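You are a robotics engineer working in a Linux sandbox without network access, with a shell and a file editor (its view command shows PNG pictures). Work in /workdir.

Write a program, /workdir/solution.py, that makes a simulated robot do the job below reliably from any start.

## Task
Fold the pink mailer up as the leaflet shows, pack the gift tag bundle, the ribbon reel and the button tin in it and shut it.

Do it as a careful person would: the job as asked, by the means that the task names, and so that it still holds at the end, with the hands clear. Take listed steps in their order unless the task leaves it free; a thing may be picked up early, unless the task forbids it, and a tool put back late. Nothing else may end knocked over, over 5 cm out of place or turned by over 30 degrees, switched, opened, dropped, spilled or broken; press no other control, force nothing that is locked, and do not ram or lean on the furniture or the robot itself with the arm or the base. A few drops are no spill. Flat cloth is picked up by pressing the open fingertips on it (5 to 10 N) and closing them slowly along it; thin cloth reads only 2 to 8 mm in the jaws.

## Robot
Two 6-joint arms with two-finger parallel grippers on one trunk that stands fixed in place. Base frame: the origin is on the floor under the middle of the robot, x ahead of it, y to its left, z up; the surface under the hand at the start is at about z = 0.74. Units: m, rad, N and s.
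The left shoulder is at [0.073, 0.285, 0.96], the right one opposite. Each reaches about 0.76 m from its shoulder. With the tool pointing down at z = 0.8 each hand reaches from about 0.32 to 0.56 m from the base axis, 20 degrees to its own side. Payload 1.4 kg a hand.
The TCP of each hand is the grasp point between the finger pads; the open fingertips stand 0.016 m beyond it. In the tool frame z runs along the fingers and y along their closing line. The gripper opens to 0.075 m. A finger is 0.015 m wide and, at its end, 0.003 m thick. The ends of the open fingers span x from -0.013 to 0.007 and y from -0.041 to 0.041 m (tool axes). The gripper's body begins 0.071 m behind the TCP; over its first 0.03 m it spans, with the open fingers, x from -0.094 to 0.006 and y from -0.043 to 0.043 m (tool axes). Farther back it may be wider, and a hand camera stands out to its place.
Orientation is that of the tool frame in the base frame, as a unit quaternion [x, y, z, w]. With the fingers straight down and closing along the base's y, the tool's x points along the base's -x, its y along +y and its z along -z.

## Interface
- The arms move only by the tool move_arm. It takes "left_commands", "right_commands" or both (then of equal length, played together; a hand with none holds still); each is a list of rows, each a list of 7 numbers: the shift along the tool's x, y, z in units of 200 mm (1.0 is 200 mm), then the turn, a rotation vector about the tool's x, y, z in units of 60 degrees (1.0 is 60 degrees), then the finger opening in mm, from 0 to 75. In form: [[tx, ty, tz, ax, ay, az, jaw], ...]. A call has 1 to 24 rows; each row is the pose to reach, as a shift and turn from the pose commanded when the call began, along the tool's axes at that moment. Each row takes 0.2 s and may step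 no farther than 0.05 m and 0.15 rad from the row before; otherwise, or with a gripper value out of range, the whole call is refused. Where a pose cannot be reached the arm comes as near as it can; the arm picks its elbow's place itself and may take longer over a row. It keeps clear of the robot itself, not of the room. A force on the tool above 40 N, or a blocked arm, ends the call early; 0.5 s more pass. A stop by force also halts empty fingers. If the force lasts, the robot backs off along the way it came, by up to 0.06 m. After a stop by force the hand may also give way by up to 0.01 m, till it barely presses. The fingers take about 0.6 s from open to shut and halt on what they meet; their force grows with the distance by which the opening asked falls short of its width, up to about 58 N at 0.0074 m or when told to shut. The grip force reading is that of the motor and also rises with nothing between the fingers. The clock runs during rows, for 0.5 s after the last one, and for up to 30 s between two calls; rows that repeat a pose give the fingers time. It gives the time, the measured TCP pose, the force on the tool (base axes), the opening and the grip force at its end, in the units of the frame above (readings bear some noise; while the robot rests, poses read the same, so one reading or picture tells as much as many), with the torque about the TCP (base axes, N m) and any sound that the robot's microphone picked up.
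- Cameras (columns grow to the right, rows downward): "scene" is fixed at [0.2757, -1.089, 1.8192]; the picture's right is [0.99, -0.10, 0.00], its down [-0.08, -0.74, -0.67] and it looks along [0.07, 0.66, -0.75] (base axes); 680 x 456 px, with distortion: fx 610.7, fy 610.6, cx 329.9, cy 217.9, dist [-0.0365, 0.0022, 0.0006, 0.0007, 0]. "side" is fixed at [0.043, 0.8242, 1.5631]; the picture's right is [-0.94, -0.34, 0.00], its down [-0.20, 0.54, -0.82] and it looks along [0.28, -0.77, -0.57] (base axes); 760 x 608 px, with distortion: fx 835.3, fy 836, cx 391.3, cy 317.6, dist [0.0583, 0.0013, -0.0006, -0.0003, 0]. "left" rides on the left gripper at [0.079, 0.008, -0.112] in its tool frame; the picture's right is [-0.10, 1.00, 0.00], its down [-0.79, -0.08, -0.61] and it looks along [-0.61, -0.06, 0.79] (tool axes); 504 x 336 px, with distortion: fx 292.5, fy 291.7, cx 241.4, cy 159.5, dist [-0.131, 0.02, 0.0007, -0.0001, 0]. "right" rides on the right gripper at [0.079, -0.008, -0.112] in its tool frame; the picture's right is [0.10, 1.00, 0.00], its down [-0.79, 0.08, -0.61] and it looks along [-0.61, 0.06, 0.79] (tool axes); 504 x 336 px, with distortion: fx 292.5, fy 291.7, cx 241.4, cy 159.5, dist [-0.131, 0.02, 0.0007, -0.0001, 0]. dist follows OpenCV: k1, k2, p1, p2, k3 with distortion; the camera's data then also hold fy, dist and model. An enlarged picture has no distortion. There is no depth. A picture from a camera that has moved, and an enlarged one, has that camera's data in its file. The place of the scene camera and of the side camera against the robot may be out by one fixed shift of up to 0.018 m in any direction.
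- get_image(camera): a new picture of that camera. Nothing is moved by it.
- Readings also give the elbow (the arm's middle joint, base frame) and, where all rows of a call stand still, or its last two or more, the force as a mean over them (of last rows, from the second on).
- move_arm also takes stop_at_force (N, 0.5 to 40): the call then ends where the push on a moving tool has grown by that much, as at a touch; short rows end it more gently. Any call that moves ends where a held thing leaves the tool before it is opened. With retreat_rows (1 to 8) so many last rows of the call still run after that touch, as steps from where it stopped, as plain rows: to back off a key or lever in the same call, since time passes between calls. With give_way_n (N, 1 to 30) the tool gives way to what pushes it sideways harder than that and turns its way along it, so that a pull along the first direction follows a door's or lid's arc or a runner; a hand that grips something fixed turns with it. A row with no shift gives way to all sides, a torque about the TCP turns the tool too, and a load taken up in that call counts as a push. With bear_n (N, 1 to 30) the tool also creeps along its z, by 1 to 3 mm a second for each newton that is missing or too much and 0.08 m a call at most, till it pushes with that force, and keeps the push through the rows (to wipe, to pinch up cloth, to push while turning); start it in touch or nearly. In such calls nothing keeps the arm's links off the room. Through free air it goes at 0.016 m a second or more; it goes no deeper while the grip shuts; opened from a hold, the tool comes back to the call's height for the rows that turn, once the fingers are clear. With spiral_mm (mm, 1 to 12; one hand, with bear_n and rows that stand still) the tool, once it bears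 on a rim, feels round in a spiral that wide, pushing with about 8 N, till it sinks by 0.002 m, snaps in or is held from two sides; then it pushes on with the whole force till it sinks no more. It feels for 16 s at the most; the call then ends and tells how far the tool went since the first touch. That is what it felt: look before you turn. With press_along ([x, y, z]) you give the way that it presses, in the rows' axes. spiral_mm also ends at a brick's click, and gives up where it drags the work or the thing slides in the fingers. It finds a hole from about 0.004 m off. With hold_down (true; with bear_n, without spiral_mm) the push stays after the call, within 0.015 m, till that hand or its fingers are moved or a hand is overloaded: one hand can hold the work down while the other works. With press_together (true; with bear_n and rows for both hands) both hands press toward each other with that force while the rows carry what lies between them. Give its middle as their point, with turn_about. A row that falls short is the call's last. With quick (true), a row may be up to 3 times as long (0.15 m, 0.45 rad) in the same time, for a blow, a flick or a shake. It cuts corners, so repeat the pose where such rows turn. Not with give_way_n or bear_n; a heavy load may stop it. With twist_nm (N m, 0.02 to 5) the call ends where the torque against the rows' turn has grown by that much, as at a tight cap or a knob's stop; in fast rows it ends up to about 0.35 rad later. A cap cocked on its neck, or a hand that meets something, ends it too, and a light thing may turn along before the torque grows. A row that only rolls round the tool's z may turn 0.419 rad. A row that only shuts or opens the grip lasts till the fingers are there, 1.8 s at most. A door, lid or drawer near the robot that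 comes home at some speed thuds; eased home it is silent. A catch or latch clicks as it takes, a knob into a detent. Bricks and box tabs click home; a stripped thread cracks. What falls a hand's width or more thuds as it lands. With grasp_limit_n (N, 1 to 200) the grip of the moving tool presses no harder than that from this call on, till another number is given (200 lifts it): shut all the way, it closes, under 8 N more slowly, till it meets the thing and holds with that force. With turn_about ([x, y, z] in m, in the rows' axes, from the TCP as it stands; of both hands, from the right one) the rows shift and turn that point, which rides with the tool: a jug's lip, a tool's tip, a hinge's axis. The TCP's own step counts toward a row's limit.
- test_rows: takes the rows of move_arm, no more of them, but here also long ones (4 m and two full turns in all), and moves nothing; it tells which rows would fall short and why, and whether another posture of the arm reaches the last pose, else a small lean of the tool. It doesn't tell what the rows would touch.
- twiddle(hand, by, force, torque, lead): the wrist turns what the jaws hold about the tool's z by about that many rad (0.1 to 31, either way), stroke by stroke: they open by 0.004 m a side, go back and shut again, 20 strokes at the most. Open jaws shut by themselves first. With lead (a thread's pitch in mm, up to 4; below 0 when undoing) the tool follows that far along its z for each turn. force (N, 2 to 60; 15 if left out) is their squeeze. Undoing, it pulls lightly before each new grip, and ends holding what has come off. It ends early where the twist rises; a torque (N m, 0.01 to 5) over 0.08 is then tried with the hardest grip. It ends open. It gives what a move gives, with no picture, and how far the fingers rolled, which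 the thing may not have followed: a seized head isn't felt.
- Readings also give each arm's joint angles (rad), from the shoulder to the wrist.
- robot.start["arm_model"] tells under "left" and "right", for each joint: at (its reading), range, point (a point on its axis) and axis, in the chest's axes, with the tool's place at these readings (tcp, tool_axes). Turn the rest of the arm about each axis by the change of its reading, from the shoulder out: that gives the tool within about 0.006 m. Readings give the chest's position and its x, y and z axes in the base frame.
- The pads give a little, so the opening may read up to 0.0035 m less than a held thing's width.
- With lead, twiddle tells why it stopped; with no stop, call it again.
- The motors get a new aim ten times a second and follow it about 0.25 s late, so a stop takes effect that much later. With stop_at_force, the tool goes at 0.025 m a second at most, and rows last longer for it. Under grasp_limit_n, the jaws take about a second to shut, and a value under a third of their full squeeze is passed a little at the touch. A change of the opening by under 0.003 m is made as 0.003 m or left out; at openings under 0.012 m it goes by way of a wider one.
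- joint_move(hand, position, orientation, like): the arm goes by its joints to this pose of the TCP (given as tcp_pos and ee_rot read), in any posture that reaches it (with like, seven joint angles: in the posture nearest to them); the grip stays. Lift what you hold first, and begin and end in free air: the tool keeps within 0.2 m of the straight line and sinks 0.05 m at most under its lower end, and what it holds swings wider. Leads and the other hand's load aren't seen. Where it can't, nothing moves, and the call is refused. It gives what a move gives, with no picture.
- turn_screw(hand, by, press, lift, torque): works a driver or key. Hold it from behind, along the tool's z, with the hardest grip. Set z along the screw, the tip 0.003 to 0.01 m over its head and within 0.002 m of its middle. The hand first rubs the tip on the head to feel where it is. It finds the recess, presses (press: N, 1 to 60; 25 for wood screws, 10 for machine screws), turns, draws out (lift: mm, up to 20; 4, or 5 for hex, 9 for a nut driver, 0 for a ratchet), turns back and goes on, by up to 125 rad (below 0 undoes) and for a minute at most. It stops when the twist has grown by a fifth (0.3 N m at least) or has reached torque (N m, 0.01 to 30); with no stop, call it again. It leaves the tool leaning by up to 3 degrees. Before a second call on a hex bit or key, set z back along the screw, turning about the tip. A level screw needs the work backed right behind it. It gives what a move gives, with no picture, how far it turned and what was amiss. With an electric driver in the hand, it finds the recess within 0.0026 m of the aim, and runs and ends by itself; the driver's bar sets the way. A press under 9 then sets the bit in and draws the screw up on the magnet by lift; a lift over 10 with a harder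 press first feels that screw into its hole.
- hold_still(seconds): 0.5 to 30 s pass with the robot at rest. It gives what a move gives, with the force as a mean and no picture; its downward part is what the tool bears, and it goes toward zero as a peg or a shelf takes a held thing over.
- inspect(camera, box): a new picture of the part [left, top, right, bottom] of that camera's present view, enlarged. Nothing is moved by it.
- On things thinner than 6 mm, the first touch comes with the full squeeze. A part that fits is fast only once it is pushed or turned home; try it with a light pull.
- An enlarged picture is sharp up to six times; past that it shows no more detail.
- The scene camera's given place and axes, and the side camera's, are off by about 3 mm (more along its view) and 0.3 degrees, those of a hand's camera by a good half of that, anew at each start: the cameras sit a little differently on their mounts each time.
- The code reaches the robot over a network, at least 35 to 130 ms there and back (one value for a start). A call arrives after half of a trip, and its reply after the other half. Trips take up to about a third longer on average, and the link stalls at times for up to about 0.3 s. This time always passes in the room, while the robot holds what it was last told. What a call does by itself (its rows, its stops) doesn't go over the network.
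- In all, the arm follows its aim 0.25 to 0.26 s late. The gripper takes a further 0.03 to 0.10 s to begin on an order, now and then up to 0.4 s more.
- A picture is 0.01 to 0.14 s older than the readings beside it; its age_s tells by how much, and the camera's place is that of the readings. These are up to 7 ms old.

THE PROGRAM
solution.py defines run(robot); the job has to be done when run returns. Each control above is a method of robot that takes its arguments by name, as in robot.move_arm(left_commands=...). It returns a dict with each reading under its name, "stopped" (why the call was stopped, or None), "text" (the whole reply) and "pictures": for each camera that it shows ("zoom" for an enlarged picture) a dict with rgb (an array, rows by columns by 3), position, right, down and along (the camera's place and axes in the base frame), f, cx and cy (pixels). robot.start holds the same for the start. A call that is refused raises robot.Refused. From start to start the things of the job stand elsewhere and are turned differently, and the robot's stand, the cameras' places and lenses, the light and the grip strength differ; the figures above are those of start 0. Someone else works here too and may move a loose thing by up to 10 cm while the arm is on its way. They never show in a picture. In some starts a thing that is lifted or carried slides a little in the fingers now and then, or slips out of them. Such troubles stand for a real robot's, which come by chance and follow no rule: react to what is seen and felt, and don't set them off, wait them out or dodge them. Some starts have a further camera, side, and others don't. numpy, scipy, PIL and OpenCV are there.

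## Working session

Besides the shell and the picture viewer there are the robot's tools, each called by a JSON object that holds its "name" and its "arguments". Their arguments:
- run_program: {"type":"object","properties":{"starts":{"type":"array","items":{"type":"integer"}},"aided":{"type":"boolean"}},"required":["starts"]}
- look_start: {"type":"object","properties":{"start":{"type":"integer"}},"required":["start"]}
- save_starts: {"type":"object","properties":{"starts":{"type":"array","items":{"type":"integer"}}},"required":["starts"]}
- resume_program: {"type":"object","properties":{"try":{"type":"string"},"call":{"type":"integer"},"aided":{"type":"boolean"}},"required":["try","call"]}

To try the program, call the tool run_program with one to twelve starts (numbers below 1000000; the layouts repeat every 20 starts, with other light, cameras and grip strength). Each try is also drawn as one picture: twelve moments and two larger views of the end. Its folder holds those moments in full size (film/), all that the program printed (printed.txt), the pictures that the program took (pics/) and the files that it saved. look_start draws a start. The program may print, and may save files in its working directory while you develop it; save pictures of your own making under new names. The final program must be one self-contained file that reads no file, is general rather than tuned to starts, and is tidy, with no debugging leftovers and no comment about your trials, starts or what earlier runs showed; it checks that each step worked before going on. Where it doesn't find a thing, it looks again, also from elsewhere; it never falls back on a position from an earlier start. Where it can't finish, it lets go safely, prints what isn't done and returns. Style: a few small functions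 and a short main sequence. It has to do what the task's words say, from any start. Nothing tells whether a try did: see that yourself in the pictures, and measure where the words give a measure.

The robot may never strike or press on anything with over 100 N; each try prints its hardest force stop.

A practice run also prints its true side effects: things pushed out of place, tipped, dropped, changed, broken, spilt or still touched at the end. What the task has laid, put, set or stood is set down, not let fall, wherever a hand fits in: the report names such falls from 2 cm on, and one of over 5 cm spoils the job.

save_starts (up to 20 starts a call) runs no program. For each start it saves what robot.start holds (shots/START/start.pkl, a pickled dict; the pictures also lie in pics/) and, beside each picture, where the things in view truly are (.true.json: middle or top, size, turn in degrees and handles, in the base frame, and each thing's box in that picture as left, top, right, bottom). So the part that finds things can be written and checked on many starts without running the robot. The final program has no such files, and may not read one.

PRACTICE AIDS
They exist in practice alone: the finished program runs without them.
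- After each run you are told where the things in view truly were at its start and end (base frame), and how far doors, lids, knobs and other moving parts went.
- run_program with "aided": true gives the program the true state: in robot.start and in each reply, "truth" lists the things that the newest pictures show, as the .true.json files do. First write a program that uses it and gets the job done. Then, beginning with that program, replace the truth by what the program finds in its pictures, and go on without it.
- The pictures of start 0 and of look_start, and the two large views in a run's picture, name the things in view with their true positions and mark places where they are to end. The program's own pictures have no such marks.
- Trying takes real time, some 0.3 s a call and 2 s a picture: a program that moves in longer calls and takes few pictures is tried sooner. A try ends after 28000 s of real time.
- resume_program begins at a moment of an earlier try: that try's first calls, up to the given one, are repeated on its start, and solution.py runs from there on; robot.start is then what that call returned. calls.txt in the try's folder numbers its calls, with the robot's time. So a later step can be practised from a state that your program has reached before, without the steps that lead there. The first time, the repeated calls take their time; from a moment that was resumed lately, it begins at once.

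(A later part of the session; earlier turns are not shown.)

{"name": "run_program", "arguments": {"starts": [168,176,180,181,182,183,184,185,189,192,194,198], "aided": true}}

```text
start 168: the program ran to its end; ended at 780 s after 530 calls; force stops 0; side effects: none; picture: runs/094_start168/film.png
truly, at the start (base frame, m): pink mailer middle [0.397, -0.025, 0.741], turned -80.0 degrees; gift tag bundle middle [0.633, 0.28, 0.748], turned -7.0 degrees; pink mailer inside top [0.401, -0.024, 0.743], turned -80.0 degrees; ribbon reel middle [0.592, -0.249, 0.748], turned -82.0 degrees; button tin middle [0.41, -0.328, 0.748], turned -14.0 degrees; pink mailer right front ear middle [0.341, -0.149, 0.741], turned to -0.0 degrees (shut 90.0, open 0.0); pink mailer left front ear middle [0.302, 0.072, 0.741], turned to -0.0 degrees (shut 90.0, open 0.0); pink mailer left wall top middle [0.37, 0.122, 0.741], turned to -0.0 degrees (shut 90.0, open 0.0); pink mailer right outer wall middle [0.418, -0.143, 0.741], turned to -0.0 degrees (shut 90.0, open 0.0); pink mailer left outer wall middle [0.376, 0.093, 0.741], turned to -0.0 degrees (shut 90.0, open 0.0); pink mailer right wall top middle [0.424, -0.173, 0.741], turned to -0.0 degrees (shut 90.0, open 0.0); pink mailer left inner wall middle [0.365, 0.151, 0.741], turned to 0.0 degrees (shut 90.0, open 0.0); pink mailer right inner wall middle [0.429, -0.201, 0.741], turned to 0.0 degrees (shut 90.0, open 0.0); pink mailer front wall middle [0.32, -0.039, 0.741], turned to 0.0 degrees (shut 90.0, open 0.0); pink mailer left back ear middle [0.452, 0.099, 0.741], turned to 0.0 degrees (shut 90.0, open 0.0); pink mailer right back ear middle [0.492, -0.122, 0.741], turned to 0.0 degrees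 (shut 90.0, open 0.0)
truly, at the end (base frame, m): pink mailer middle [0.439, 0.0, 0.741], turned -89.0 degrees; gift tag bundle middle [0.437, 0.0, 0.751], turned -1.0 degrees; pink mailer inside top [0.443, 0.0, 0.743], turned -89.0 degrees; ribbon reel middle [0.434, 0.047, 0.751], turned 8.0 degrees; button tin middle [0.439, -0.044, 0.751], turned 72.0 degrees; pink mailer right wall top middle [0.441, -0.09, 0.795], turned to 86.4 degrees (shut 90.0, open 0.0); pink mailer left wall top middle [0.437, 0.09, 0.795], turned to 83.7 degrees (shut 90.0, open 0.0); pink mailer right outer wall middle [0.441, -0.094, 0.768], turned to 89.5 degrees (shut 90.0, open 0.0); pink mailer right front ear middle [0.411, -0.091, 0.767], turned to 89.4 degrees (shut 90.0, open 0.0); pink mailer left outer wall middle [0.437, 0.093, 0.768], turned to 89.5 degrees (shut 90.0, open 0.0); pink mailer right inner wall middle [0.441, -0.087, 0.769], turned to 92.8 degrees (shut 90.0, open 0.0); pink mailer left front ear middle [0.407, 0.089, 0.767], turned to 89.4 degrees (shut 90.0, open 0.0); pink mailer right lid wing middle [0.441, -0.079, 0.773], turned to 98.0 degrees (shut 90.0, open 0.0); pink mailer left inner wall middle [0.437, 0.086, 0.77], turned to 95.5 degrees (shut 90.0, open 0.0); pink mailer right back ear middle [0.469, -0.09, 0.766], turned to 89.4 degrees (shut 90.0, open 0.0); pink mailer left lid wing middle [0.437, 0.08, 0.773], turned to 96.2 degrees (shut 90.0, open 0.0)
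truly, parts that move: pink mailer right front ear turns from 90 (shut) to 0 (open) degrees: -0 at the start, -49.6 to 160.9 on the way, 89.4 at the end; pink mailer left front ear turns from 90 (shut) to 0 (open) degrees: -0 at the start, -49.6 to 160.7 on the way, 89.4 at the end; pink mailer left wall top turns from 90 (shut) to 0 (open) degrees: -0 at the start, -0 to 99.1 on the way, 83.7 at the end; pink mailer right outer wall turns from 90 (shut) to 0 (open) degrees: -0 at the start, -0 to 90.4 on the way, 89.5 at the end; pink mailer left outer wall turns from 90 (shut) to 0 (open) degrees: -0 at the start, -0 to 90.5 on the way, 89.5 at the end; pink mailer right wall top turns from 90 (shut) to 0 (open) degrees: -0 at the start, -0 to 98.8 on the way, 86.4 at the end; pink mailer left inner wall turns from 90 (shut) to 0 (open) degrees: 0 at the start, 0 to 103.3 on the way, 95.5 at the end; pink mailer right inner wall turns from 90 (shut) to 0 (open) degrees: 0 at the start, 0 to 108.8 on the way, 92.8 at the end
done

start 176: the program ran to its end; ended at 793 s after 583 calls; force stops 0; side effects: none; picture: runs/094_start176/film.png
truly, at the start (base frame, m): pink mailer middle [0.388, -0.094, 0.741], turned -91.0 degrees; gift tag bundle middle [0.528, 0.182, 0.748], turned -65.0 degrees; pink mailer inside top [0.392, -0.094, 0.743], turned -91.0 degrees; ribbon reel middle [0.42, -0.431, 0.748], turned 16.0 degrees; button tin middle [0.571, -0.375, 0.748], turned -22.0 degrees; pink mailer left front ear middle [0.315, 0.02, 0.741], turned to -0.0 degrees (shut 90.0, open 0.0); pink mailer front wall middle [0.311, -0.092, 0.741], turned to 0.0 degrees (shut 90.0, open 0.0); pink mailer left outer wall middle [0.392,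 0.026, 0.741], turned to -0.0 degrees (shut 90.0, open 0.0); pink mailer left wall top middle [0.392, 0.056, 0.741], turned to -0.0 degrees (shut 90.0, open 0.0); pink mailer left inner wall middle [0.393, 0.085, 0.741], turned to -0.0 degrees (shut 90.0, open 0.0); pink mailer left back ear middle [0.468, 0.016, 0.741], turned to 0.0 degrees (shut 90.0, open 0.0); pink mailer right front ear middle [0.309, -0.204, 0.741], turned to -0.0 degrees (shut 90.0, open 0.0); pink mailer back wall middle [0.467, -0.096, 0.741], turned to -0.0 degrees (shut 90.0, open 0.0); pink mailer right outer wall middle [0.385, -0.214, 0.741], turned to -0.0 degrees (shut 90.0, open 0.0); pink mailer right wall top middle [0.385, -0.244, 0.741], turned to -0.0 degrees (shut 90.0, open 0.0); pink mailer left lid wing middle [0.546, 0.003, 0.741], turned to 0.0 degrees (shut 90.0, open 0.0)
truly, at the end (base frame, m): pink mailer right wall top middle [0.436, -0.089, 0.794], turned to 94.0 degrees (shut 90.0, open 0.0); pink mailer left wall top middle [0.436, 0.091, 0.794], turned to 90.6 degrees (shut 90.0, open 0.0); pink mailer right outer wall middle [0.436, -0.093, 0.768], turned to 89.5 degrees (shut 90.0, open 0.0); pink mailer left outer wall middle [0.436, 0.094, 0.768], turned to 89.5 degrees (shut 90.0, open 0.0); pink mailer right inner wall middle [0.436, -0.085, 0.768], turned to 85.2 degrees (shut 90.0, open 0.0); pink mailer right lid wing middle [0.436, -0.079, 0.774], turned to 97.6 degrees (shut 90.0, open 0.0); pink mailer left inner wall middle [0.436, 0.087, 0.769], turned to 88.6 degrees (shut 90.0, open 0.0); pink mailer lid middle [0.436, 0.001, 0.793], turned to 90.6 degrees (shut 90.0, open 0.0); pink mailer front wall middle [0.384, 0.001, 0.768], turned to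 89.1 degrees (shut 90.0, open 0.0); pink mailer back wall middle [0.487, 0.001, 0.768], turned to 91.3 degrees (shut 90.0, open 0.0); mailer leaflet middle [0.742, -0.104, 0.873], turned -93.0 degrees; ball of twine middle [0.763, 0.305, 0.775], turned -90.0 degrees
truly, parts that move: pink mailer left front ear turns from 90 (shut) to 0 (open) degrees: -0 at the start, -52.1 to 162.3 on the way, 89.4 at the end; pink mailer front wall turns from 90 (shut) to 0 (open) degrees: 0 at the start, 0 to 154.5 on the way, 89.1 at the end; pink mailer left outer wall turns from 90 (shut) to 0 (open) degrees: -0 at the start, -0 to 90.2 on the way, 89.5 at the end; pink mailer left wall top turns from 90 (shut) to 0 (open) degrees: -0 at the start, -0 to 99.1 on the way, 90.6 at the end; pink mailer left inner wall turns from 90 (shut) to 0 (open) degrees: -0 at the start, -0 to 108.8 on the way, 88.6 at the end; pink mailer left back ear turns from 90 (shut) to 0 (open) degrees: 0 at the start, -35.2 to 151 on the way, 89.4 at the end; pink mailer right front ear turns from 90 (shut) to 0 (open) degrees: -0 at the start, -52.1 to 159.4 on the way, 89.4 at the end; pink mailer back wall turns from 90 (shut) to 0 (open) degrees: -0 at the start, -0 to 149.6 on the way, 91.3 at the end
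done

start 180: the program ran to its end; ended at 800 s after 517 calls; force stops 0; side effects: none; picture: runs/094_start180/film.png
truly, at the start (base frame, m): pink mailer middle [0.334, -0.105, 0.741], turned -94.0 degrees; gift tag bundle middle [0.321, 0.162, 0.748], turned -96.0 degrees; pink mailer inside top [0.338, -0.105, 0.743], turned -94.0 degrees; ribbon reel middle [0.456, -0.371, 0.748], turned 135.0 degrees; button tin middle [0.429, -0.527, 0.748], turned -59.0 degrees; pink mailer left front ear middle [0.266, 0.013, 0.741], turned to -0.0 degrees (shut 90.0, open 0.0); pink mailer left outer wall middle [0.343, 0.015, 0.741], turned to -0.0 degrees (shut 90.0, open 0.0); pink mailer left wall top middle [0.345, 0.044, 0.741], turned to -0.0 degrees (shut 90.0, open 0.0); pink mailer left inner wall middle [0.347, 0.073, 0.741], turned to 0.0 degrees (shut 90.0, open 0.0); pink mailer front wall middle [0.256, -0.099, 0.741], turned to 0.0 degrees (shut 90.0, open 0.0); pink mailer right inner wall middle [0.321, -0.283, 0.741], turned to 0.0 degrees (shut 90.0, open 0.0); pink mailer right wall top middle [0.323, -0.255, 0.741], turned to 0.0 degrees (shut 90.0, open 0.0); pink mailer right outer wall middle [0.325, -0.225, 0.741], turned to -0.0 degrees (shut 90.0, open 0.0); pink mailer left back ear middle [0.419, 0.001, 0.741], turned to 0.0 degrees (shut 90.0, open 0.0); pink mailer right front ear middle [0.249, -0.211, 0.741], turned to -0.0 degrees (shut 90.0, open 0.0); pink mailer right back ear middle [0.402, -0.223, 0.741], turned to 0.0 degrees (shut 90.0, open 0.0)
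truly, at the end (base frame, m): pink mailer middle [0.435, -0.001, 0.741], turned -90.0 degrees; pink mailer right wall top middle [0.435, -0.091, 0.795], turned to 82.6 degrees (shut 90.0, open 0.0); pink mailer left wall top middle [0.434, 0.089, 0.794], turned to 94.3 degrees (shut 90.0, open 0.0); pink mailer right outer wall middle [0.435, -0.094, 0.768], turned to 89.5 degrees (shut 90.0, open 0.0); pink mailer left outer wall middle [0.434, 0.093, 0.768], turned to 89.5 degrees (shut 90.0, open 0.0); pink mailer right front ear middle [0.406, -0.091, 0.767], turned to 89.4 degrees (shut 90.0, open 0.0); pink mailer right inner wall middle [0.435, -0.087, 0.77], turned to 96.6 degrees (shut 90.0, open 0.0); pink mailer left inner wall middle [0.434, 0.086, 0.768], turned to 84.9 degrees (shut 90.0, open 0.0); pink mailer right lid wing middle [0.435, -0.08, 0.774], turned to 97.9 degrees (shut 90.0, open 0.0); pink mailer left lid wing middle [0.434, 0.079, 0.774], turned to 97.7 degrees (shut 90.0, open 0.0); pink mailer lid middle [0.435, -0.001, 0.793], turned to 90.0 degrees (shut 90.0, open 0.0); pink mailer tuck flap middle [0.386, -0.001, 0.769], turned to 89.6 degrees (shut 90.0, open 0.0); pink mailer front wall middle [0.383, -0.001, 0.768], turned to 89.1 degrees (shut 90.0, open 0.0); pink mailer back wall middle [0.485, -0.001, 0.768], turned to 91.3 degrees (shut 90.0, open 0.0); mailer leaflet middle [0.749, -0.095, 0.873], turned -90.0 degrees; ball of twine middle [0.763, 0.305, 0.775], turned -90.0 degrees
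truly, parts that move: pink mailer left front ear turns from 90 (shut) to 0 (open) degrees: -0 at the start, -51.6 to 161.2 on the way, 89.4 at the end; pink mailer left outer wall turns from 90 (shut) to 0 (open) degrees: -0 at the start, -0 to 90.5 on the way, 89.5 at the end; pink mailer left wall top turns from 90 (shut) to 0 (open) degrees: -0 at the start, -0 to 99.4 on the way, 94.3 at the end; pink mailer left inner wall turns from 90 (shut) to 0 (open) degrees: 0 at the start, 0 to 104.2 on the way, 84.9 at the end; pink mailer front wall turns from 90 (shut) to 0 (open) degrees: 0 at the start, 0 to 154.4 on the way, 89.1 at the end; pink mailer right inner wall turns from 90 (shut) to 0 (open) degrees: 0 at the start, 0 to 108.6 on the way, 96.6 at the end; pink mailer right wall top turns from 90 (shut) to 0 (open) degrees: 0 at the start, 0 to 99.1 on the way, 82.6 at the end; pink mailer right outer wall turns from 90 (shut) to 0 (open) degrees: -0 at the start, -0 to 90.5 on the way, 89.5 at the end
done

start 181: the program ran to its end; ended at 774 s after 502 calls; force stops 0; side effects: none; picture: runs/094_start181/film.png
truly, at the start (base frame, m): pink mailer middle [0.405, -0.036, 0.741], turned -103.0 degrees; gift tag bundle middle [0.417, 0.226, 0.748], turned -166.0 degrees; pink mailer inside top [0.409, -0.037, 0.743], turned -103.0 degrees; ribbon reel middle [0.456, -0.34, 0.748], turned -132.0 degrees; button tin middle [0.591, -0.317, 0.748], turned 127.0 degrees; pink mailer left front ear middle [0.354, 0.09, 0.741], turned to -0.0 degrees (shut 90.0, open 0.0); pink mailer right inner wall middle [0.366, -0.211, 0.741], turned to 0.0 degrees (shut 90.0, open 0.0); pink mailer right wall top middle [0.372, -0.183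, 0.741], turned to -0.0 degrees (shut 90.0, open 0.0); pink mailer right outer wall middle [0.379, -0.154, 0.741], turned to -0.0 degrees (shut 90.0, open 0.0); pink mailer front wall middle [0.329, -0.019, 0.741], turned to 0.0 degrees (shut 90.0, open 0.0); pink mailer right front ear middle [0.306, -0.129, 0.741], turned to -0.0 degrees (shut 90.0, open 0.0); pink mailer left outer wall middle [0.431, 0.081, 0.741], turned to -0.0 degrees (shut 90.0, open 0.0); pink mailer left wall top middle [0.437, 0.11, 0.741], turned to -0.0 degrees (shut 90.0, open 0.0); pink mailer left inner wall middle [0.444, 0.138, 0.741], turned to -0.0 degrees (shut 90.0, open 0.0); pink mailer right back ear middle [0.455, -0.163, 0.741], turned to 0.0 degrees (shut 90.0, open 0.0); pink mailer left back ear middle [0.504, 0.056, 0.741], turned to 0.0 degrees (shut 90.0, open 0.0)
truly, at the end (base frame, m): pink mailer middle [0.451, -0.008, 0.741], turned -92.0 degrees; gift tag bundle middle [0.452, -0.011, 0.751], turned 179.0 degrees; pink mailer inside top [0.455, -0.008, 0.743], turned -92.0 degrees; ribbon reel middle [0.448, 0.035, 0.751], turned -45.0 degrees; button tin middle [0.445, -0.054, 0.751], turned -147.0 degrees; pink mailer right wall top middle [0.449, -0.098, 0.795], turned to 82.5 degrees (shut 90.0, open 0.0); pink mailer left wall top middle [0.454, 0.082, 0.795], turned to 80.6 degrees (shut 90.0, open 0.0); pink mailer right outer wall middle [0.449, -0.102, 0.768], turned to 89.5 degrees (shut 90.0, open 0.0); pink mailer right front ear middle [0.419, -0.097, 0.767], turned to 89.4 degrees (shut 90.0, open 0.0); pink mailer right inner wall middle [0.449, -0.094, 0.77], turned to 96.6 degrees (shut 90.0, open 0.0); pink mailer left outer wall middle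 [0.454, 0.085, 0.768], turned to 89.5 degrees (shut 90.0, open 0.0); pink mailer left front ear middle [0.424, 0.083, 0.767], turned to 89.4 degrees (shut 90.0, open 0.0); pink mailer right lid wing middle [0.45, -0.088, 0.773], turned to 97.6 degrees (shut 90.0, open 0.0); pink mailer left inner wall middle [0.454, 0.078, 0.77], turned to 98.6 degrees (shut 90.0, open 0.0); pink mailer right back ear middle [0.477, -0.099, 0.766], turned to 89.5 degrees (shut 90.0, open 0.0); pink mailer left lid wing middle [0.454, 0.071, 0.773], turned to 97.1 degrees (shut 90.0, open 0.0)
truly, parts that move: pink mailer left front ear turns from 90 (shut) to 0 (open) degrees: -0 at the start, -49 to 160.5 on the way, 89.4 at the end; pink mailer right inner wall turns from 90 (shut) to 0 (open) degrees: 0 at the start, 0 to 108.5 on the way, 96.6 at the end; pink mailer right wall top turns from 90 (shut) to 0 (open) degrees: -0 at the start, -0 to 98.7 on the way, 82.5 at the end; pink mailer right outer wall turns from 90 (shut) to 0 (open) degrees: -0 at the start, -0.2 to 90.5 on the way, 89.5 at the end; pink mailer front wall turns from 90 (shut) to 0 (open) degrees: 0 at the start, 0 to 153.7 on the way, 89.1 at the end; pink mailer right front ear turns from 90 (shut) to 0 (open) degrees: -0 at the start, -49 to 161.3 on the way, 89.4 at the end; pink mailer left outer wall turns from 90 (shut) to 0 (open) degrees: -0 at the start, -0 to 90.5 on the way, 89.5 at the end; pink mailer left wall top turns from 90 (shut) to 0 (open) degrees: -0 at the start, -0 to 99.1 on the way, 80.6 at the end
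done

start 182: the program ran to its end; ended at 839 s after 574 calls; force stops 0; side effects: none; picture: runs/094_start182/film.png
truly, at the start (base frame, m): pink mailer middle [0.323, -0.071, 0.741], turned -88.0 degrees; gift tag bundle middle [0.275, 0.243, 0.748], turned 82.0 degrees; pink mailer inside top [0.327, -0.071, 0.743], turned -88.0 degrees; ribbon reel middle [0.437, -0.261, 0.748], turned 76.0 degrees; button tin middle [0.34, -0.343, 0.748], turned 172.0 degrees; pink mailer left front ear middle [0.243, 0.038, 0.741], turned to -0.0 degrees (shut 90.0, open 0.0); pink mailer left outer wall middle [0.319, 0.049, 0.741], turned to -0.0 degrees (shut 90.0, open 0.0); pink mailer left wall top middle [0.318, 0.079, 0.741], turned to -0.0 degrees (shut 90.0, open 0.0); pink mailer left inner wall middle [0.317, 0.108, 0.741], turned to -0.0 degrees (shut 90.0, open 0.0); pink mailer front wall middle [0.246, -0.074, 0.741], turned to 0.0 degrees (shut 90.0, open 0.0); pink mailer left back ear middle [0.396, 0.044, 0.741], turned to 0.0 degrees (shut 90.0, open 0.0); pink mailer right inner wall middle [0.329, -0.25, 0.741], turned to 0.0 degrees (shut 90.0, open 0.0); pink mailer right wall top middle [0.328, -0.221, 0.741], turned to -0.0 degrees (shut 90.0, open 0.0); pink mailer right outer wall middle [0.327, -0.191, 0.741], turned to -0.0 degrees (shut 90.0, open 0.0); pink mailer right back ear middle [0.404, -0.181, 0.741], turned to 0.0 degrees (shut 90.0, open 0.0); pink mailer back wall middle [0.401, -0.069, 0.741], turned to -0.0 degrees (shut 90.0, open 0.0)
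truly, at the end (base frame, m): pink mailer middle [0.442, 0.001, 0.741], turned -88.0 degrees; pink mailer right wall top middle [0.445, -0.089, 0.795], turned to 90.5 degrees (shut 90.0, open 0.0); pink mailer left wall top middle [0.438, 0.091, 0.794], turned to 93.8 degrees (shut 90.0, open 0.0); pink mailer right outer wall middle [0.445, -0.093, 0.768], turned to 89.5 degrees (shut 90.0, open 0.0); pink mailer left outer wall middle [0.438, 0.094, 0.768], turned to 89.5 degrees (shut 90.0, open 0.0); pink mailer right inner wall middle [0.445, -0.086, 0.769], turned to 88.8 degrees (shut 90.0, open 0.0); pink mailer right lid wing middle [0.445, -0.079, 0.774], turned to 97.8 degrees (shut 90.0, open 0.0); pink mailer left inner wall middle [0.438, 0.087, 0.768], turned to 85.4 degrees (shut 90.0, open 0.0); pink mailer left lid wing middle [0.439, 0.08, 0.774], turned to 97.6 degrees (shut 90.0, open 0.0); pink mailer lid middle [0.442, 0.001, 0.792], turned to 90.9 degrees (shut 90.0, open 0.0); pink mailer front wall middle [0.39, -0.001, 0.768], turned to 89.1 degrees (shut 90.0, open 0.0); pink mailer back wall middle [0.492, 0.003, 0.768], turned to 91.4 degrees (shut 90.0, open 0.0); mailer leaflet middle [0.703, 0.008, 0.873], turned -90.0 degrees; tape dispenser middle [0.728, -0.37, 0.776], turned -76.0 degrees; ball of twine middle [0.713, 0.405, 0.775], turned -90.0 degrees
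truly, parts that move: pink mailer left front ear turns from 90 (shut) to 0 (open) degrees: -0 at the start, -50.2 to 157.1 on the way, 89.4 at the end; pink mailer left outer wall turns from 90 (shut) to 0 (open) degrees: -0 at the start, -0.1 to 90.5 on the way, 89.5 at the end; pink mailer left wall top turns from 90 (shut) to 0 (open) degrees: -0 at the start, -0 to 99.3 on the way, 93.8 at the end; pink mailer left inner wall turns from 90 (shut) to 0 (open) degrees: -0 at the start, -0 to 109.6 on the way, 85.4 at the end; pink mailer front wall turns from 90 (shut) to 0 (open) degrees: 0 at the start, 0 to 154 on the way, 89.1 at the end; pink mailer left back ear turns from 90 (shut) to 0 (open) degrees: 0 at the start, -38.1 to 161.1 on the way, 89.4 at the end; pink mailer right inner wall turns from 90 (shut) to 0 (open) degrees: 0 at the start, 0 to 109.6 on the way, 88.8 at the end; pink mailer right wall top turns from 90 (shut) to 0 (open) degrees: -0 at the start, -0 to 98.8 on the way, 90.5 at the end
done

start 183: the program ran to its end; ended at 854 s after 562 calls; force stops 0; side effects: none; picture: runs/094_start183/film.png
truly, at the start (base frame, m): pink mailer middle [0.39, 0.101, 0.741], turned -89.0 degrees; gift tag bundle middle [0.385, 0.432, 0.748], turned 170.0 degrees; pink mailer inside top [0.394, 0.101, 0.743], turned -89.0 degrees; ribbon reel middle [0.351, -0.343, 0.748], turned -16.0 degrees; button tin middle [0.357, -0.256, 0.748], turned 14.0 degrees; pink mailer right inner wall middle [0.394, -0.078, 0.741], turned to 0.0 degrees (shut 90.0, open 0.0); pink mailer right front ear middle [0.316, -0.013, 0.741], turned to -0.0 degrees (shut 90.0, open 0.0); pink mailer right wall top middle [0.393, -0.049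, 0.741], turned to -0.0 degrees (shut 90.0, open 0.0); pink mailer left front ear middle [0.31, 0.211, 0.741], turned to -0.0 degrees (shut 90.0, open 0.0); pink mailer front wall middle [0.312, 0.099, 0.741], turned to 0.0 degrees (shut 90.0, open 0.0); pink mailer right outer wall middle [0.392, -0.019, 0.741], turned to -0.0 degrees (shut 90.0, open 0.0); pink mailer left outer wall middle [0.387, 0.221, 0.741], turned to -0.0 degrees (shut 90.0, open 0.0); pink mailer left wall top middle [0.386, 0.251, 0.741], turned to -0.0 degrees (shut 90.0, open 0.0); pink mailer left inner wall middle [0.385, 0.28, 0.741], turned to -0.0 degrees (shut 90.0, open 0.0); pink mailer right back ear middle [0.469, -0.01, 0.741], turned to 0.0 degrees (shut 90.0, open 0.0); pink mailer left back ear middle [0.464, 0.215, 0.741], turned to 0.0 degrees (shut 90.0, open 0.0)
truly, at the end (base frame, m): pink mailer middle [0.433, -0.003, 0.741], turned -88.0 degrees; gift tag bundle middle [0.425, -0.006, 0.751], turned -179.0 degrees; ribbon reel middle [0.425, 0.039, 0.751], turned 77.0 degrees; pink mailer right wall top middle [0.436, -0.093, 0.794], turned to 91.3 degrees (shut 90.0, open 0.0); pink mailer left wall top middle [0.43, 0.087, 0.794], turned to 94.3 degrees (shut 90.0, open 0.0); pink mailer right outer wall middle [0.436, -0.097, 0.768], turned to 89.5 degrees (shut 90.0, open 0.0); pink mailer left outer wall middle [0.43, 0.09, 0.768], turned to 89.5 degrees (shut 90.0, open 0.0); pink mailer right front ear middle [0.407, -0.094, 0.767], turned to 89.4 degrees (shut 90.0, open 0.0); pink mailer left front ear middle [0.401, 0.086, 0.767], turned to 89.4 degrees (shut 90.0, open 0.0); pink mailer right inner wall middle [0.436, -0.089, 0.769], turned to 87.9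 degrees (shut 90.0, open 0.0); pink mailer left inner wall middle [0.43, 0.083, 0.768], turned to 85.0 degrees (shut 90.0, open 0.0); pink mailer left lid wing middle [0.431, 0.077, 0.774], turned to 97.2 degrees (shut 90.0, open 0.0); pink mailer right lid wing middle [0.436, -0.082, 0.774], turned to 97.8 degrees (shut 90.0, open 0.0); pink mailer left back ear middle [0.459, 0.088, 0.766], turned to 89.4 degrees (shut 90.0, open 0.0); pink mailer right back ear middle [0.465, -0.092, 0.766], turned to 89.4 degrees (shut 90.0, open 0.0); pink mailer lid middle [0.434, -0.003, 0.793], turned to 90.9 degrees (shut 90.0, open 0.0)
truly, parts that move: pink mailer right inner wall turns from 90 (shut) to 0 (open) degrees: 0 at the start, 0 to 111 on the way, 87.9 at the end; pink mailer right front ear turns from 90 (shut) to 0 (open) degrees: -0 at the start, -53.9 to 157.6 on the way, 89.4 at the end; pink mailer right wall top turns from 90 (shut) to 0 (open) degrees: -0 at the start, -0 to 98.9 on the way, 91.3 at the end; pink mailer left front ear turns from 90 (shut) to 0 (open) degrees: -0 at the start, -53.9 to 165.8 on the way, 89.4 at the end; pink mailer front wall turns from 90 (shut) to 0 (open) degrees: 0 at the start, 0 to 153.3 on the way, 89.1 at the end; pink mailer right outer wall turns from 90 (shut) to 0 (open) degrees: -0 at the start, -0 to 90.5 on the way, 89.5 at the end; pink mailer left outer wall turns from 90 (shut) to 0 (open) degrees: -0 at the start, -0 to 90.5 on the way, 89.5 at the end; pink mailer left wall top turns from 90 (shut) to 0 (open) degrees: -0 at the start, -0 to 98.9 on the way, 94.3 at the end
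done

start 184: the program ran to its end; ended at 812 s after 592 calls; force stops 0; side effects: none; picture: runs/094_start184/film.png
truly, at the start (base frame, m): pink mailer middle [0.348, -0.109, 0.741], turned -94.0 degrees; gift tag bundle middle [0.567, 0.125, 0.748], turned 178.0 degrees; pink mailer inside top [0.352, -0.11, 0.743], turned -94.0 degrees; ribbon reel middle [0.42, -0.372, 0.748], turned -167.0 degrees; button tin middle [0.452, -0.49, 0.748], turned 101.0 degrees; pink mailer left front ear middle [0.28, 0.008, 0.741], turned to -0.0 degrees (shut 90.0, open 0.0); pink mailer front wall middle [0.271, -0.103, 0.741], turned to 0.0 degrees (shut 90.0, open 0.0); pink mailer left outer wall middle [0.357, 0.01, 0.741], turned to -0.0 degrees (shut 90.0, open 0.0); pink mailer left wall top middle [0.36, 0.04, 0.741], turned to -0.0 degrees (shut 90.0, open 0.0); pink mailer left inner wall middle [0.362, 0.069, 0.741], turned to -0.0 degrees (shut 90.0, open 0.0); pink mailer left back ear middle [0.433, -0.003, 0.741], turned to 0.0 degrees (shut 90.0, open 0.0); cage door middle [0.383, -0.793, 0.8], turned -90.0 degrees; pink mailer back wall middle [0.426, -0.115, 0.741], turned to -0.0 degrees (shut 90.0, open 0.0); pink mailer right front ear middle [0.263, -0.215, 0.741], turned to -0.0 degrees (shut 90.0, open 0.0); pink mailer right outer wall middle [0.339, -0.229, 0.741], turned to -0.0 degrees (shut 90.0, open 0.0); cage side middle [0.443, -0.793, 0.8], turned -90.0 degrees
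truly, at the end (base frame, m): pink mailer middle [0.423, -0.002, 0.741], turned -89.0 degrees; pink mailer right wall top middle [0.425, -0.092, 0.794], turned to 92.8 degrees (shut 90.0, open 0.0); pink mailer left wall top middle [0.421, 0.088, 0.795], turned to 81.4 degrees (shut 90.0, open 0.0); pink mailer right outer wall middle [0.425, -0.096, 0.768], turned to 89.5 degrees (shut 90.0, open 0.0); pink mailer left outer wall middle [0.421, 0.091, 0.768], turned to 89.5 degrees (shut 90.0, open 0.0); pink mailer left front ear middle [0.392, 0.087, 0.767], turned to 89.4 degrees (shut 90.0, open 0.0); pink mailer right inner wall middle [0.425, -0.089, 0.768], turned to 86.4 degrees (shut 90.0, open 0.0); pink mailer left inner wall middle [0.421, 0.084, 0.77], turned to 97.7 degrees (shut 90.0, open 0.0); pink mailer right lid wing middle [0.425, -0.082, 0.774], turned to 97.8 degrees (shut 90.0, open 0.0); pink mailer left lid wing middle [0.422, 0.077, 0.774], turned to 97.2 degrees (shut 90.0, open 0.0); pink mailer lid middle [0.423, -0.002, 0.792], turned to 90.9 degrees (shut 90.0, open 0.0); pink mailer tuck flap middle [0.374, -0.003, 0.767], turned to 88.7 degrees (shut 90.0, open 0.0); pink mailer front wall middle [0.371, -0.003, 0.768], turned to 89.0 degrees (shut 90.0, open 0.0); pink mailer back wall middle [0.474, -0.001, 0.768], turned to 91.4 degrees (shut 90.0, open 0.0); mailer leaflet middle [0.74, -0.094, 0.873], turned -89.0 degrees; ball of twine middle [0.763, 0.305, 0.775], turned -90.0 degrees
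truly, parts that move: pink mailer left front ear turns from 90 (shut) to 0 (open) degrees: -0 at the start, -55 to 158.5 on the way, 89.4 at the end; pink mailer front wall turns from 90 (shut) to 0 (open) degrees: 0 at the start, 0 to 153.6 on the way, 89 at the end; pink mailer left outer wall turns from 90 (shut) to 0 (open) degrees: -0 at the start, -0 to 90.5 on the way, 89.5 at the end; pink mailer left wall top turns from 90 (shut) to 0 (open) degrees: -0 at the start, -0 to 99.3 on the way, 81.4 at the end; pink mailer left inner wall turns from 90 (shut) to 0 (open) degrees: -0 at the start, -0 to 109.7 on the way, 97.7 at the end; pink mailer left back ear turns from 90 (shut) to 0 (open) degrees: 0 at the start, -36.7 to 154.1 on the way, 89.4 at the end; pink mailer back wall turns from 90 (shut) to 0 (open) degrees: -0 at the start, -0 to 149.9 on the way, 91.4 at the end; pink mailer right front ear turns from 90 (shut) to 0 (open) degrees: -0 at the start, -55 to 164.4 on the way, 89.4 at the end
done

start 185: the program ran to its end; ended at 832 s after 559 calls; force stops 0; side effects: none; picture: runs/094_start185/film.png
truly, at the start (base frame, m): pink mailer middle [0.342, -0.164, 0.741], turned -57.0 degrees; gift tag bundle middle [0.496, 0.128, 0.748], turned -170.0 degrees; pink mailer inside top [0.345, -0.162, 0.743], turned -57.0 degrees; ribbon reel middle [0.336, -0.568, 0.748], turned -93.0 degrees; button tin middle [0.55, -0.472, 0.748], turned -31.0 degrees; pink mailer left wall top middle [0.26, -0.039, 0.741], turned to -0.0 degrees (shut 90.0, open 0.0); pink mailer left inner wall middle [0.244, -0.015, 0.741], turned to -0.0 degrees (shut 90.0, open 0.0); pink mailer left outer wall middle [0.276, -0.064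, 0.741], turned to -0.0 degrees (shut 90.0, open 0.0); pink mailer left back ear middle [0.344, -0.028, 0.741], turned to 0.0 degrees (shut 90.0, open 0.0); pink mailer left front ear middle [0.216, -0.112, 0.741], turned to -0.0 degrees (shut 90.0, open 0.0); pink mailer right front ear middle [0.339, -0.3, 0.741], turned to -0.0 degrees (shut 90.0, open 0.0); pink mailer left lid wing middle [0.416, 0.005, 0.741], turned to 0.0 degrees (shut 90.0, open 0.0); pink mailer back wall middle [0.407, -0.121, 0.741], turned to -0.0 degrees (shut 90.0, open 0.0); pink mailer right inner wall middle [0.439, -0.314, 0.741], turned to 0.0 degrees (shut 90.0, open 0.0); pink mailer front wall middle [0.276, -0.207, 0.741], turned to 0.0 degrees (shut 90.0, open 0.0); pink mailer right wall top middle [0.424, -0.29, 0.741], turned to -0.0 degrees (shut 90.0, open 0.0)
truly, at the end (base frame, m): pink mailer middle [0.431, 0.006, 0.741], turned -89.0 degrees; gift tag bundle middle [0.427, 0.009, 0.751], turned -176.0 degrees; pink mailer inside top [0.435, 0.006, 0.743], turned -89.0 degrees; ribbon reel middle [0.425, 0.054, 0.751], turned -4.0 degrees; button tin middle [0.429, -0.035, 0.751], turned 62.0 degrees; pink mailer right wall top middle [0.433, -0.084, 0.794], turned to 93.3 degrees (shut 90.0, open 0.0); pink mailer left wall top middle [0.429, 0.096, 0.794], turned to 91.1 degrees (shut 90.0, open 0.0); pink mailer right outer wall middle [0.433, -0.087, 0.768], turned to 89.5 degrees (shut 90.0, open 0.0); pink mailer left outer wall middle [0.429, 0.1, 0.768], turned to 89.5 degrees (shut 90.0, open 0.0); pink mailer right front ear middle [0.404, -0.085, 0.767], turned to 89.4 degrees (shut 90.0, open 0.0); pink mailer left front ear middle [0.4, 0.096, 0.767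], turned to 89.4 degrees (shut 90.0, open 0.0); pink mailer right inner wall middle [0.433, -0.08, 0.768], turned to 85.9 degrees (shut 90.0, open 0.0); pink mailer left inner wall middle [0.43, 0.093, 0.769], turned to 88.1 degrees (shut 90.0, open 0.0); pink mailer right lid wing middle [0.434, -0.073, 0.773], turned to 97.8 degrees (shut 90.0, open 0.0); pink mailer left lid wing middle [0.43, 0.085, 0.773], turned to 98.2 degrees (shut 90.0, open 0.0); pink mailer right back ear middle [0.462, -0.083, 0.766], turned to 89.4 degrees (shut 90.0, open 0.0)
truly, parts that move: pink mailer left wall top turns from 90 (shut) to 0 (open) degrees: -0 at the start, -0 to 98.9 on the way, 91.1 at the end; pink mailer left inner wall turns from 90 (shut) to 0 (open) degrees: -0 at the start, -0 to 109.8 on the way, 88.1 at the end; pink mailer left outer wall turns from 90 (shut) to 0 (open) degrees: -0 at the start, -0 to 90.5 on the way, 89.5 at the end; pink mailer left back ear turns from 90 (shut) to 0 (open) degrees: 0 at the start, -38.3 to 156.1 on the way, 89.4 at the end; pink mailer left front ear turns from 90 (shut) to 0 (open) degrees: -0 at the start, -47.9 to 157.7 on the way, 89.4 at the end; pink mailer right front ear turns from 90 (shut) to 0 (open) degrees: -0 at the start, -47.9 to 158.9 on the way, 89.4 at the end; pink mailer left lid wing turns from 90 (shut) to 0 (open) degrees: 0 at the start, -22.5 to 172 on the way, 98.2 at the end; pink mailer back wall turns from 90 (shut) to 0 (open) degrees: -0 at the start, -0 to 150.1 on the way, 91.4 at the end
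done

start 189: the program ran to its end; ended at 963 s after 761 calls; force stops 0; side effects: none; picture: runs/094_start189/film.png
truly, at the start (base frame, m): pink mailer middle [0.492, 0.074, 0.741], turned -134.0 degrees; gift tag bundle middle [0.577, 0.423, 0.748], turned -75.0 degrees; pink mailer inside top [0.494, 0.071, 0.743], turned -134.0 degrees; ribbon reel middle [0.42, -0.248, 0.748], turned -19.0 degrees; button tin middle [0.509, -0.257, 0.748], turned -154.0 degrees; pink mailer right front ear middle [0.359, 0.046, 0.741], turned to -0.0 degrees (shut 90.0, open 0.0); pink mailer front wall middle [0.436, 0.128, 0.741], turned to 0.0 degrees (shut 90.0, open 0.0); pink mailer right outer wall middle [0.408, -0.013, 0.741], turned to -0.0 degrees (shut 90.0, open 0.0); pink mailer right inner wall middle [0.368, -0.055, 0.741], turned to 0.0 degrees (shut 90.0, open 0.0); pink mailer right wall top middle [0.388, -0.034, 0.741], turned to -0.0 degrees (shut 90.0, open 0.0); pink mailer right back ear middle [0.469, -0.06, 0.741], turned to 0.0 degrees (shut 90.0, open 0.0); pink mailer left front ear middle [0.514, 0.208, 0.741], turned to -0.0 degrees (shut 90.0, open 0.0); pink mailer back wall middle [0.548, 0.02, 0.741], turned to -0.0 degrees (shut 90.0, open 0.0); pink mailer right lid wing middle [0.533, -0.107, 0.741], turned to 0.0 degrees (shut 90.0, open 0.0); pink mailer left outer wall middle [0.575, 0.16, 0.741], turned to -0.0 degrees (shut 90.0, open 0.0); pink mailer left wall top middle [0.595, 0.182, 0.741], turned to -0.0 degrees (shut 90.0, open 0.0)
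truly, at the end (base frame, m): pink mailer middle [0.462, -0.008, 0.741], turned -86.0 degrees; pink mailer right wall top middle [0.469, -0.098, 0.795], turned to 81.1 degrees (shut 90.0, open 0.0); pink mailer left wall top middle [0.456, 0.082, 0.795], turned to 87.4 degrees (shut 90.0, open 0.0); pink mailer right outer wall middle [0.469, -0.101, 0.768], turned to 89.5 degrees (shut 90.0, open 0.0); pink mailer left outer wall middle [0.456, 0.085, 0.768], turned to 89.5 degrees (shut 90.0, open 0.0); pink mailer right inner wall middle [0.469, -0.094, 0.77], turned to 98.0 degrees (shut 90.0, open 0.0); pink mailer left front ear middle [0.426, 0.08, 0.767], turned to 89.4 degrees (shut 90.0, open 0.0); pink mailer left inner wall middle [0.456, 0.078, 0.769], turned to 91.8 degrees (shut 90.0, open 0.0); pink mailer left lid wing middle [0.457, 0.071, 0.773], turned to 97.8 degrees (shut 90.0, open 0.0); pink mailer lid middle [0.463, -0.008, 0.792], turned to 91.3 degrees (shut 90.0, open 0.0); pink mailer front wall middle [0.411, -0.012, 0.768], turned to 89.2 degrees (shut 90.0, open 0.0); pink mailer tuck flap middle [0.414, -0.012, 0.767], turned to 88.2 degrees (shut 90.0, open 0.0)
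truly, parts that move: pink mailer right front ear turns from 90 (shut) to 0 (open) degrees: -0 at the start, -55.4 to 155 on the way, 89.4 at the end; pink mailer front wall turns from 90 (shut) to 0 (open) degrees: 0 at the start, 0 to 153.8 on the way, 89.2 at the end; pink mailer right outer wall turns from 90 (shut) to 0 (open) degrees: -0 at the start, -0.1 to 90.5 on the way, 89.5 at the end; pink mailer right inner wall turns from 90 (shut) to 0 (open) degrees: 0 at the start, 0 to 109.9 on the way, 98 at the end; pink mailer right wall top turns from 90 (shut) to 0 (open) degrees: -0 at the start, -0 to 99 on the way, 81.1 at the end; pink mailer right back ear turns from 90 (shut) to 0 (open) degrees: 0 at the start, -22.4 to 158.6 on the way, 89.4 at the end; pink mailer left front ear turns from 90 (shut) to 0 (open) degrees: -0 at the start, -55.4 to 161.9 on the way, 89.4 at the end; pink mailer back wall turns from 90 (shut) to 0 (open) degrees: -0 at the start, -0 to 150.1 on the way, 91.3 at the end
done

start 192: the program ran to its end; ended at 537 s after 399 calls; force stops 0; side effects: mailer front is still touched; picture: runs/094_start192/film.png
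truly, at the start (base frame, m): pink mailer middle [0.432, 0.024, 0.741], turned -67.0 degrees; gift tag bundle middle [0.373, 0.3, 0.748], turned -13.0 degrees; pink mailer inside top [0.435, 0.025, 0.743], turned -67.0 degrees; ribbon reel middle [0.617, -0.293, 0.748], turned -128.0 degrees; button tin middle [0.396, -0.285, 0.748], turned -16.0 degrees; pink mailer right front ear middle [0.406, -0.11, 0.741], turned to -0.0 degrees (shut 90.0, open 0.0); pink mailer left front ear middle [0.317, 0.097, 0.741], turned to -0.0 degrees (shut 90.0, open 0.0); pink mailer left outer wall middle [0.384, 0.134, 0.741], turned to -0.0 degrees (shut 90.0, open 0.0); pink mailer left wall top middle [0.372, 0.162, 0.741], turned to -0.0 degrees (shut 90.0, open 0.0); pink mailer left inner wall middle [0.361, 0.188, 0.741], turned to -0.0 degrees (shut 90.0, open 0.0); pink mailer right wall top middle [0.491, -0.114, 0.741], turned to -0.0 degrees (shut 90.0, open 0.0); pink mailer right inner wall middle [0.502, -0.14, 0.741], turned to 0.0 degrees (shut 90.0, open 0.0); pink mailer right outer wall middle [0.479, -0.086, 0.741], turned to -0.0 degrees (shut 90.0, open 0.0); pink mailer front wall middle [0.36, -0.007, 0.741], turned to 0.0 degrees (shut 90.0, open 0.0); pink mailer left back ear middle [0.458, 0.157, 0.741], turned to 0.0 degrees (shut 90.0, open 0.0); pink mailer back wall middle [0.503, 0.055, 0.741], turned to -0.0 degrees (shut 90.0, open 0.0)
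truly, at the end (base frame, m): pink mailer middle [0.426, 0.0, 0.741], turned -89.0 degrees; gift tag bundle middle [0.373, 0.3, 0.748], turned -13.0 degrees; pink mailer inside top [0.43, 0.0, 0.743], turned -89.0 degrees; ribbon reel middle [0.617, -0.293, 0.748], turned -128.0 degrees; button tin middle [0.379, -0.333, 0.748], turned -16.0 degrees; pink mailer front wall middle [0.375, -0.001, 0.768], turned to 90.5 degrees (shut 90.0, open 0.0); pink mailer right front ear middle [0.399, -0.091, 0.766], turned to 89.4 degrees (shut 90.0, open 0.0); pink mailer right inner wall middle [0.428, -0.087, 0.769], turned to 91.8 degrees (shut 90.0, open 0.0); pink mailer right wall top middle [0.428, -0.09, 0.795], turned to 87.4 degrees (shut 90.0, open 0.0); pink mailer right outer wall middle [0.428, -0.094, 0.768], turned to 89.5 degrees (shut 90.0, open 0.0); pink mailer right back ear middle [0.457, -0.09, 0.767], turned to 89.4 degrees (shut 90.0, open 0.0); pink mailer back wall middle [0.478, 0.001, 0.768], turned to 89.2 degrees (shut 90.0, open 0.0); pink mailer lid middle [0.479, 0.001, 0.844], turned to 0.3 degrees (shut 90.0, open 0.0); pink mailer left lid wing middle [0.479, 0.102, 0.845], turned to -6.8 degrees (shut 90.0, open 0.0); pink mailer right lid wing middle [0.48, -0.1, 0.845], turned to 1.2 degrees (shut 90.0, open 0.0); pink mailer left inner wall middle [0.423, 0.179, 0.744], turned to 1.0 degrees (shut 90.0, open 0.0)
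truly, parts that move: pink mailer right front ear turns from 90 (shut) to 0 (open) degrees: -0 at the start, -50.5 to 161.1 on the way, 89.4 at the end; pink mailer left front ear turns from 90 (shut) to 0 (open) degrees: -0 at the start, -50.5 to 160 on the way, 47 at the end; pink mailer left outer wall turns from 90 (shut) to 0 (open) degrees: -0 at the start, -0 to 5.2 on the way, 0.8 at the end; pink mailer left wall top turns from 90 (shut) to 0 (open) degrees: -0 at the start, -0 to 1.3 on the way, 1.1 at the end; pink mailer left inner wall turns from 90 (shut) to 0 (open) degrees: -0 at the start, -0 to 1.1 on the way, 1 at the end; pink mailer right wall top turns from 90 (shut) to 0 (open) degrees: -0 at the start, -0 to 98.9 on the way, 87.4 at the end; pink mailer right inner wall turns from 90 (shut) to 0 (open) degrees: 0 at the start, 0 to 100.1 on the way, 91.8 at the end; pink mailer right outer wall turns from 90 (shut) to 0 (open) degrees: -0 at the start, -0.2 to 90.4 on the way, 89.5 at the end
FAILED the left side wall does not lock @ fold_sides

start 194: the program ran to its end; ended at 760 s after 489 calls; force stops 0; side effects: none; picture: runs/094_start194/film.png
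truly, at the start (base frame, m): pink mailer middle [0.426, -0.118, 0.741], turned -80.0 degrees; gift tag bundle middle [0.508, 0.2, 0.748], turned -51.0 degrees; pink mailer inside top [0.43, -0.117, 0.743], turned -80.0 degrees; ribbon reel middle [0.472, -0.445, 0.748], turned 38.0 degrees; button tin middle [0.36, -0.365, 0.748], turned -28.0 degrees; pink mailer left front ear middle [0.332, -0.02, 0.741], turned to -0.0 degrees (shut 90.0, open 0.0); pink mailer left inner wall middle [0.396, 0.059, 0.741], turned to -0.0 degrees (shut 90.0, open 0.0); pink mailer left wall top middle [0.401, 0.03, 0.741], turned to -0.0 degrees (shut 90.0, open 0.0); pink mailer left outer wall middle [0.406, 0.001, 0.741], turned to -0.0 degrees (shut 90.0, open 0.0); pink mailer front wall middle [0.349, -0.131, 0.741], turned to 0.0 degrees (shut 90.0, open 0.0); pink mailer right front ear middle [0.369, -0.241, 0.741], turned to -0.0 degrees (shut 90.0, open 0.0); pink mailer left back ear middle [0.483, 0.006, 0.741], turned to 0.0 degrees (shut 90.0, open 0.0); pink mailer right inner wall middle [0.455, -0.294, 0.741], turned to 0.0 degrees (shut 90.0, open 0.0); pink mailer right wall top middle [0.451, -0.265, 0.741], turned to -0.0 degrees (shut 90.0, open 0.0); pink mailer right outer wall middle [0.446, -0.236, 0.741], turned to -0.0 degrees (shut 90.0, open 0.0); pink mailer back wall middle [0.503, -0.105, 0.741], turned to -0.0 degrees (shut 90.0, open 0.0)
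truly, at the end (base frame, m): pink mailer middle [0.439, -0.009, 0.741], turned -90.0 degrees; gift tag bundle middle [0.446, -0.007, 0.751], turned -2.0 degrees; pink mailer inside top [0.443, -0.009, 0.743], turned -90.0 degrees; button tin middle [0.436, -0.051, 0.751], turned 61.0 degrees; pink mailer right wall top middle [0.438, -0.099, 0.795], turned to 80.8 degrees (shut 90.0, open 0.0); pink mailer left wall top middle [0.44, 0.082, 0.795], turned to 80.7 degrees (shut 90.0, open 0.0); pink mailer right outer wall middle [0.438, -0.102, 0.768], turned to 89.5 degrees (shut 90.0, open 0.0); pink mailer left outer wall middle [0.44, 0.085, 0.768], turned to 89.5 degrees (shut 90.0, open 0.0); pink mailer left front ear middle [0.41, 0.082, 0.767], turned to 89.4 degrees (shut 90.0, open 0.0); pink mailer right inner wall middle [0.438, -0.095, 0.77], turned to 98.3 degrees (shut 90.0, open 0.0); pink mailer left inner wall middle [0.44, 0.078, 0.77], turned to 98.4 degrees (shut 90.0, open 0.0); pink mailer right lid wing middle [0.439, -0.088, 0.774], turned to 97.2 degrees (shut 90.0, open 0.0); pink mailer left lid wing middle [0.44, 0.072, 0.774], turned to 94.7 degrees (shut 90.0, open 0.0); pink mailer right back ear middle [0.467, -0.099, 0.766], turned to 89.5 degrees (shut 90.0, open 0.0); pink mailer left back ear middle [0.468, 0.081, 0.766], turned to 89.5 degrees (shut 90.0, open 0.0); pink mailer lid middle [0.439, -0.009, 0.793], turned to 90.7 degrees (shut 90.0, open 0.0)
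truly, parts that move: pink mailer left front ear turns from 90 (shut) to 0 (open) degrees: -0 at the start, -53.2 to 160.8 on the way, 89.4 at the end; pink mailer left inner wall turns from 90 (shut) to 0 (open) degrees: -0 at the start, -0 to 109.1 on the way, 98.4 at the end; pink mailer left wall top turns from 90 (shut) to 0 (open) degrees: -0 at the start, -0 to 99.2 on the way, 80.7 at the end; pink mailer left outer wall turns from 90 (shut) to 0 (open) degrees: -0 at the start, -0.1 to 90.5 on the way, 89.5 at the end; pink mailer front wall turns from 90 (shut) to 0 (open) degrees: 0 at the start, 0 to 153.1 on the way, 89.1 at the end; pink mailer right front ear turns from 90 (shut) to 0 (open) degrees: -0 at the start, -53.2 to 161 on the way, 89.4 at the end; pink mailer left back ear turns from 90 (shut) to 0 (open) degrees: 0 at the start, -35.8 to 152.7 on the way, 89.5 at the end; pink mailer right inner wall turns from 90 (shut) to 0 (open) degrees: 0 at the start, 0 to 108.3 on the way, 98.3 at the end
done

start 198: the program ran to its end; ended at 41 s after 54 calls; force stops 0; side effects: none; picture: runs/094_start198/film.png
truly, at the start (base frame, m): pink mailer middle [0.274, 0.033, 0.741], turned -74.0 degrees; gift tag bundle middle [0.354, 0.294, 0.748], turned 140.0 degrees; pink mailer inside top [0.278, 0.034, 0.743], turned -74.0 degrees; ribbon reel middle [0.241, -0.234, 0.748], turned 152.0 degrees; button tin middle [0.258, -0.353, 0.748], turned 28.0 degrees; pink mailer back wall middle [0.349, 0.055, 0.741], turned to -0.0 degrees (shut 90.0, open 0.0); pink mailer left back ear middle [0.316, 0.163, 0.741], turned to 0.0 degrees (shut 90.0, open 0.0); pink mailer lid middle [0.423, 0.077, 0.741], turned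 to -0.0 degrees (shut 90.0, open 0.0); pink mailer left outer wall middle [0.241, 0.149, 0.741], turned to -0.0 degrees (shut 90.0, open 0.0); pink mailer left lid wing middle [0.395, 0.174, 0.741], turned to 0.0 degrees (shut 90.0, open 0.0); pink mailer left wall top middle [0.232, 0.177, 0.741], turned to -0.0 degrees (shut 90.0, open 0.0); pink mailer front wall middle [0.2, 0.012, 0.741], turned to 0.0 degrees (shut 90.0, open 0.0); pink mailer right inner wall middle [0.325, -0.138, 0.741], turned to 0.0 degrees (shut 90.0, open 0.0); pink mailer right back ear middle [0.379, -0.053, 0.741], turned to 0.0 degrees (shut 90.0, open 0.0); pink mailer right wall top middle [0.316, -0.11, 0.741], turned to -0.0 degrees (shut 90.0, open 0.0); pink mailer right outer wall middle [0.308, -0.082, 0.741], turned to -0.0 degrees (shut 90.0, open 0.0)
truly, at the end (base frame, m): pink mailer middle [0.274, 0.033, 0.741], turned -74.0 degrees; gift tag bundle middle [0.354, 0.294, 0.748], turned 140.0 degrees; pink mailer inside top [0.278, 0.034, 0.743], turned -74.0 degrees; ribbon reel middle [0.241, -0.234, 0.748], turned 152.0 degrees; button tin middle [0.258, -0.353, 0.748], turned 28.0 degrees; pink mailer left back ear middle [0.316, 0.163, 0.741], turned to 0.0 degrees (shut 90.0, open 0.0); pink mailer left inner wall middle [0.224, 0.205, 0.741], turned to -0.0 degrees (shut 90.0, open 0.0); pink mailer left lid wing middle [0.395, 0.174, 0.741], turned to 0.0 degrees (shut 90.0, open 0.0); pink mailer left wall top middle [0.232, 0.177, 0.741], turned to -0.0 degrees (shut 90.0, open 0.0); pink mailer right inner wall middle [0.325, -0.138, 0.741], turned to 0.0 degrees (shut 90.0, open 0.0); pink mailer left outer wall middle [0.241, 0.149, 0.741], turned to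 -0.0 degrees (shut 90.0, open 0.0); pink mailer right wall top middle [0.316, -0.11, 0.741], turned to -0.0 degrees (shut 90.0, open 0.0); pink mailer right outer wall middle [0.308, -0.082, 0.741], turned to -0.0 degrees (shut 90.0, open 0.0); pink mailer right front ear middle [0.232, -0.096, 0.741], turned to -0.0 degrees (shut 90.0, open 0.0); pink mailer left front ear middle [0.169, 0.12, 0.741], turned to -0.0 degrees (shut 90.0, open 0.0); pink mailer lid middle [0.423, 0.077, 0.741], turned to -0.0 degrees (shut 90.0, open 0.0)
truly, parts that move: pink mailer back wall turns from 90 (shut) to 0 (open) degrees: -0 at the start, -0 to -0 on the way, -0 at the end; pink mailer left back ear turns from 90 (shut) to 0 (open) degrees: 0 at the start, 0 to 0 on the way, 0 at the end; pink mailer lid turns from 90 (shut) to 0 (open) degrees: -0 at the start, -0 to -0 on the way, -0 at the end; pink mailer left outer wall turns from 90 (shut) to 0 (open) degrees: -0 at the start, -0 to -0 on the way, -0 at the end; pink mailer left lid wing turns from 90 (shut) to 0 (open) degrees: 0 at the start, 0 to 0 on the way, 0 at the end; pink mailer left wall top turns from 90 (shut) to 0 (open) degrees: -0 at the start, -0 to -0 on the way, -0 at the end; pink mailer front wall turns from 90 (shut) to 0 (open) degrees: 0 at the start, 0 to 0 on the way, 0 at the end; pink mailer right inner wall turns from 90 (shut) to 0 (open) degrees: 0 at the start, 0 to 0 on the way, 0 at the end
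FAILED the button tin is not in sight @ lay_out/make_room/clear/find
```

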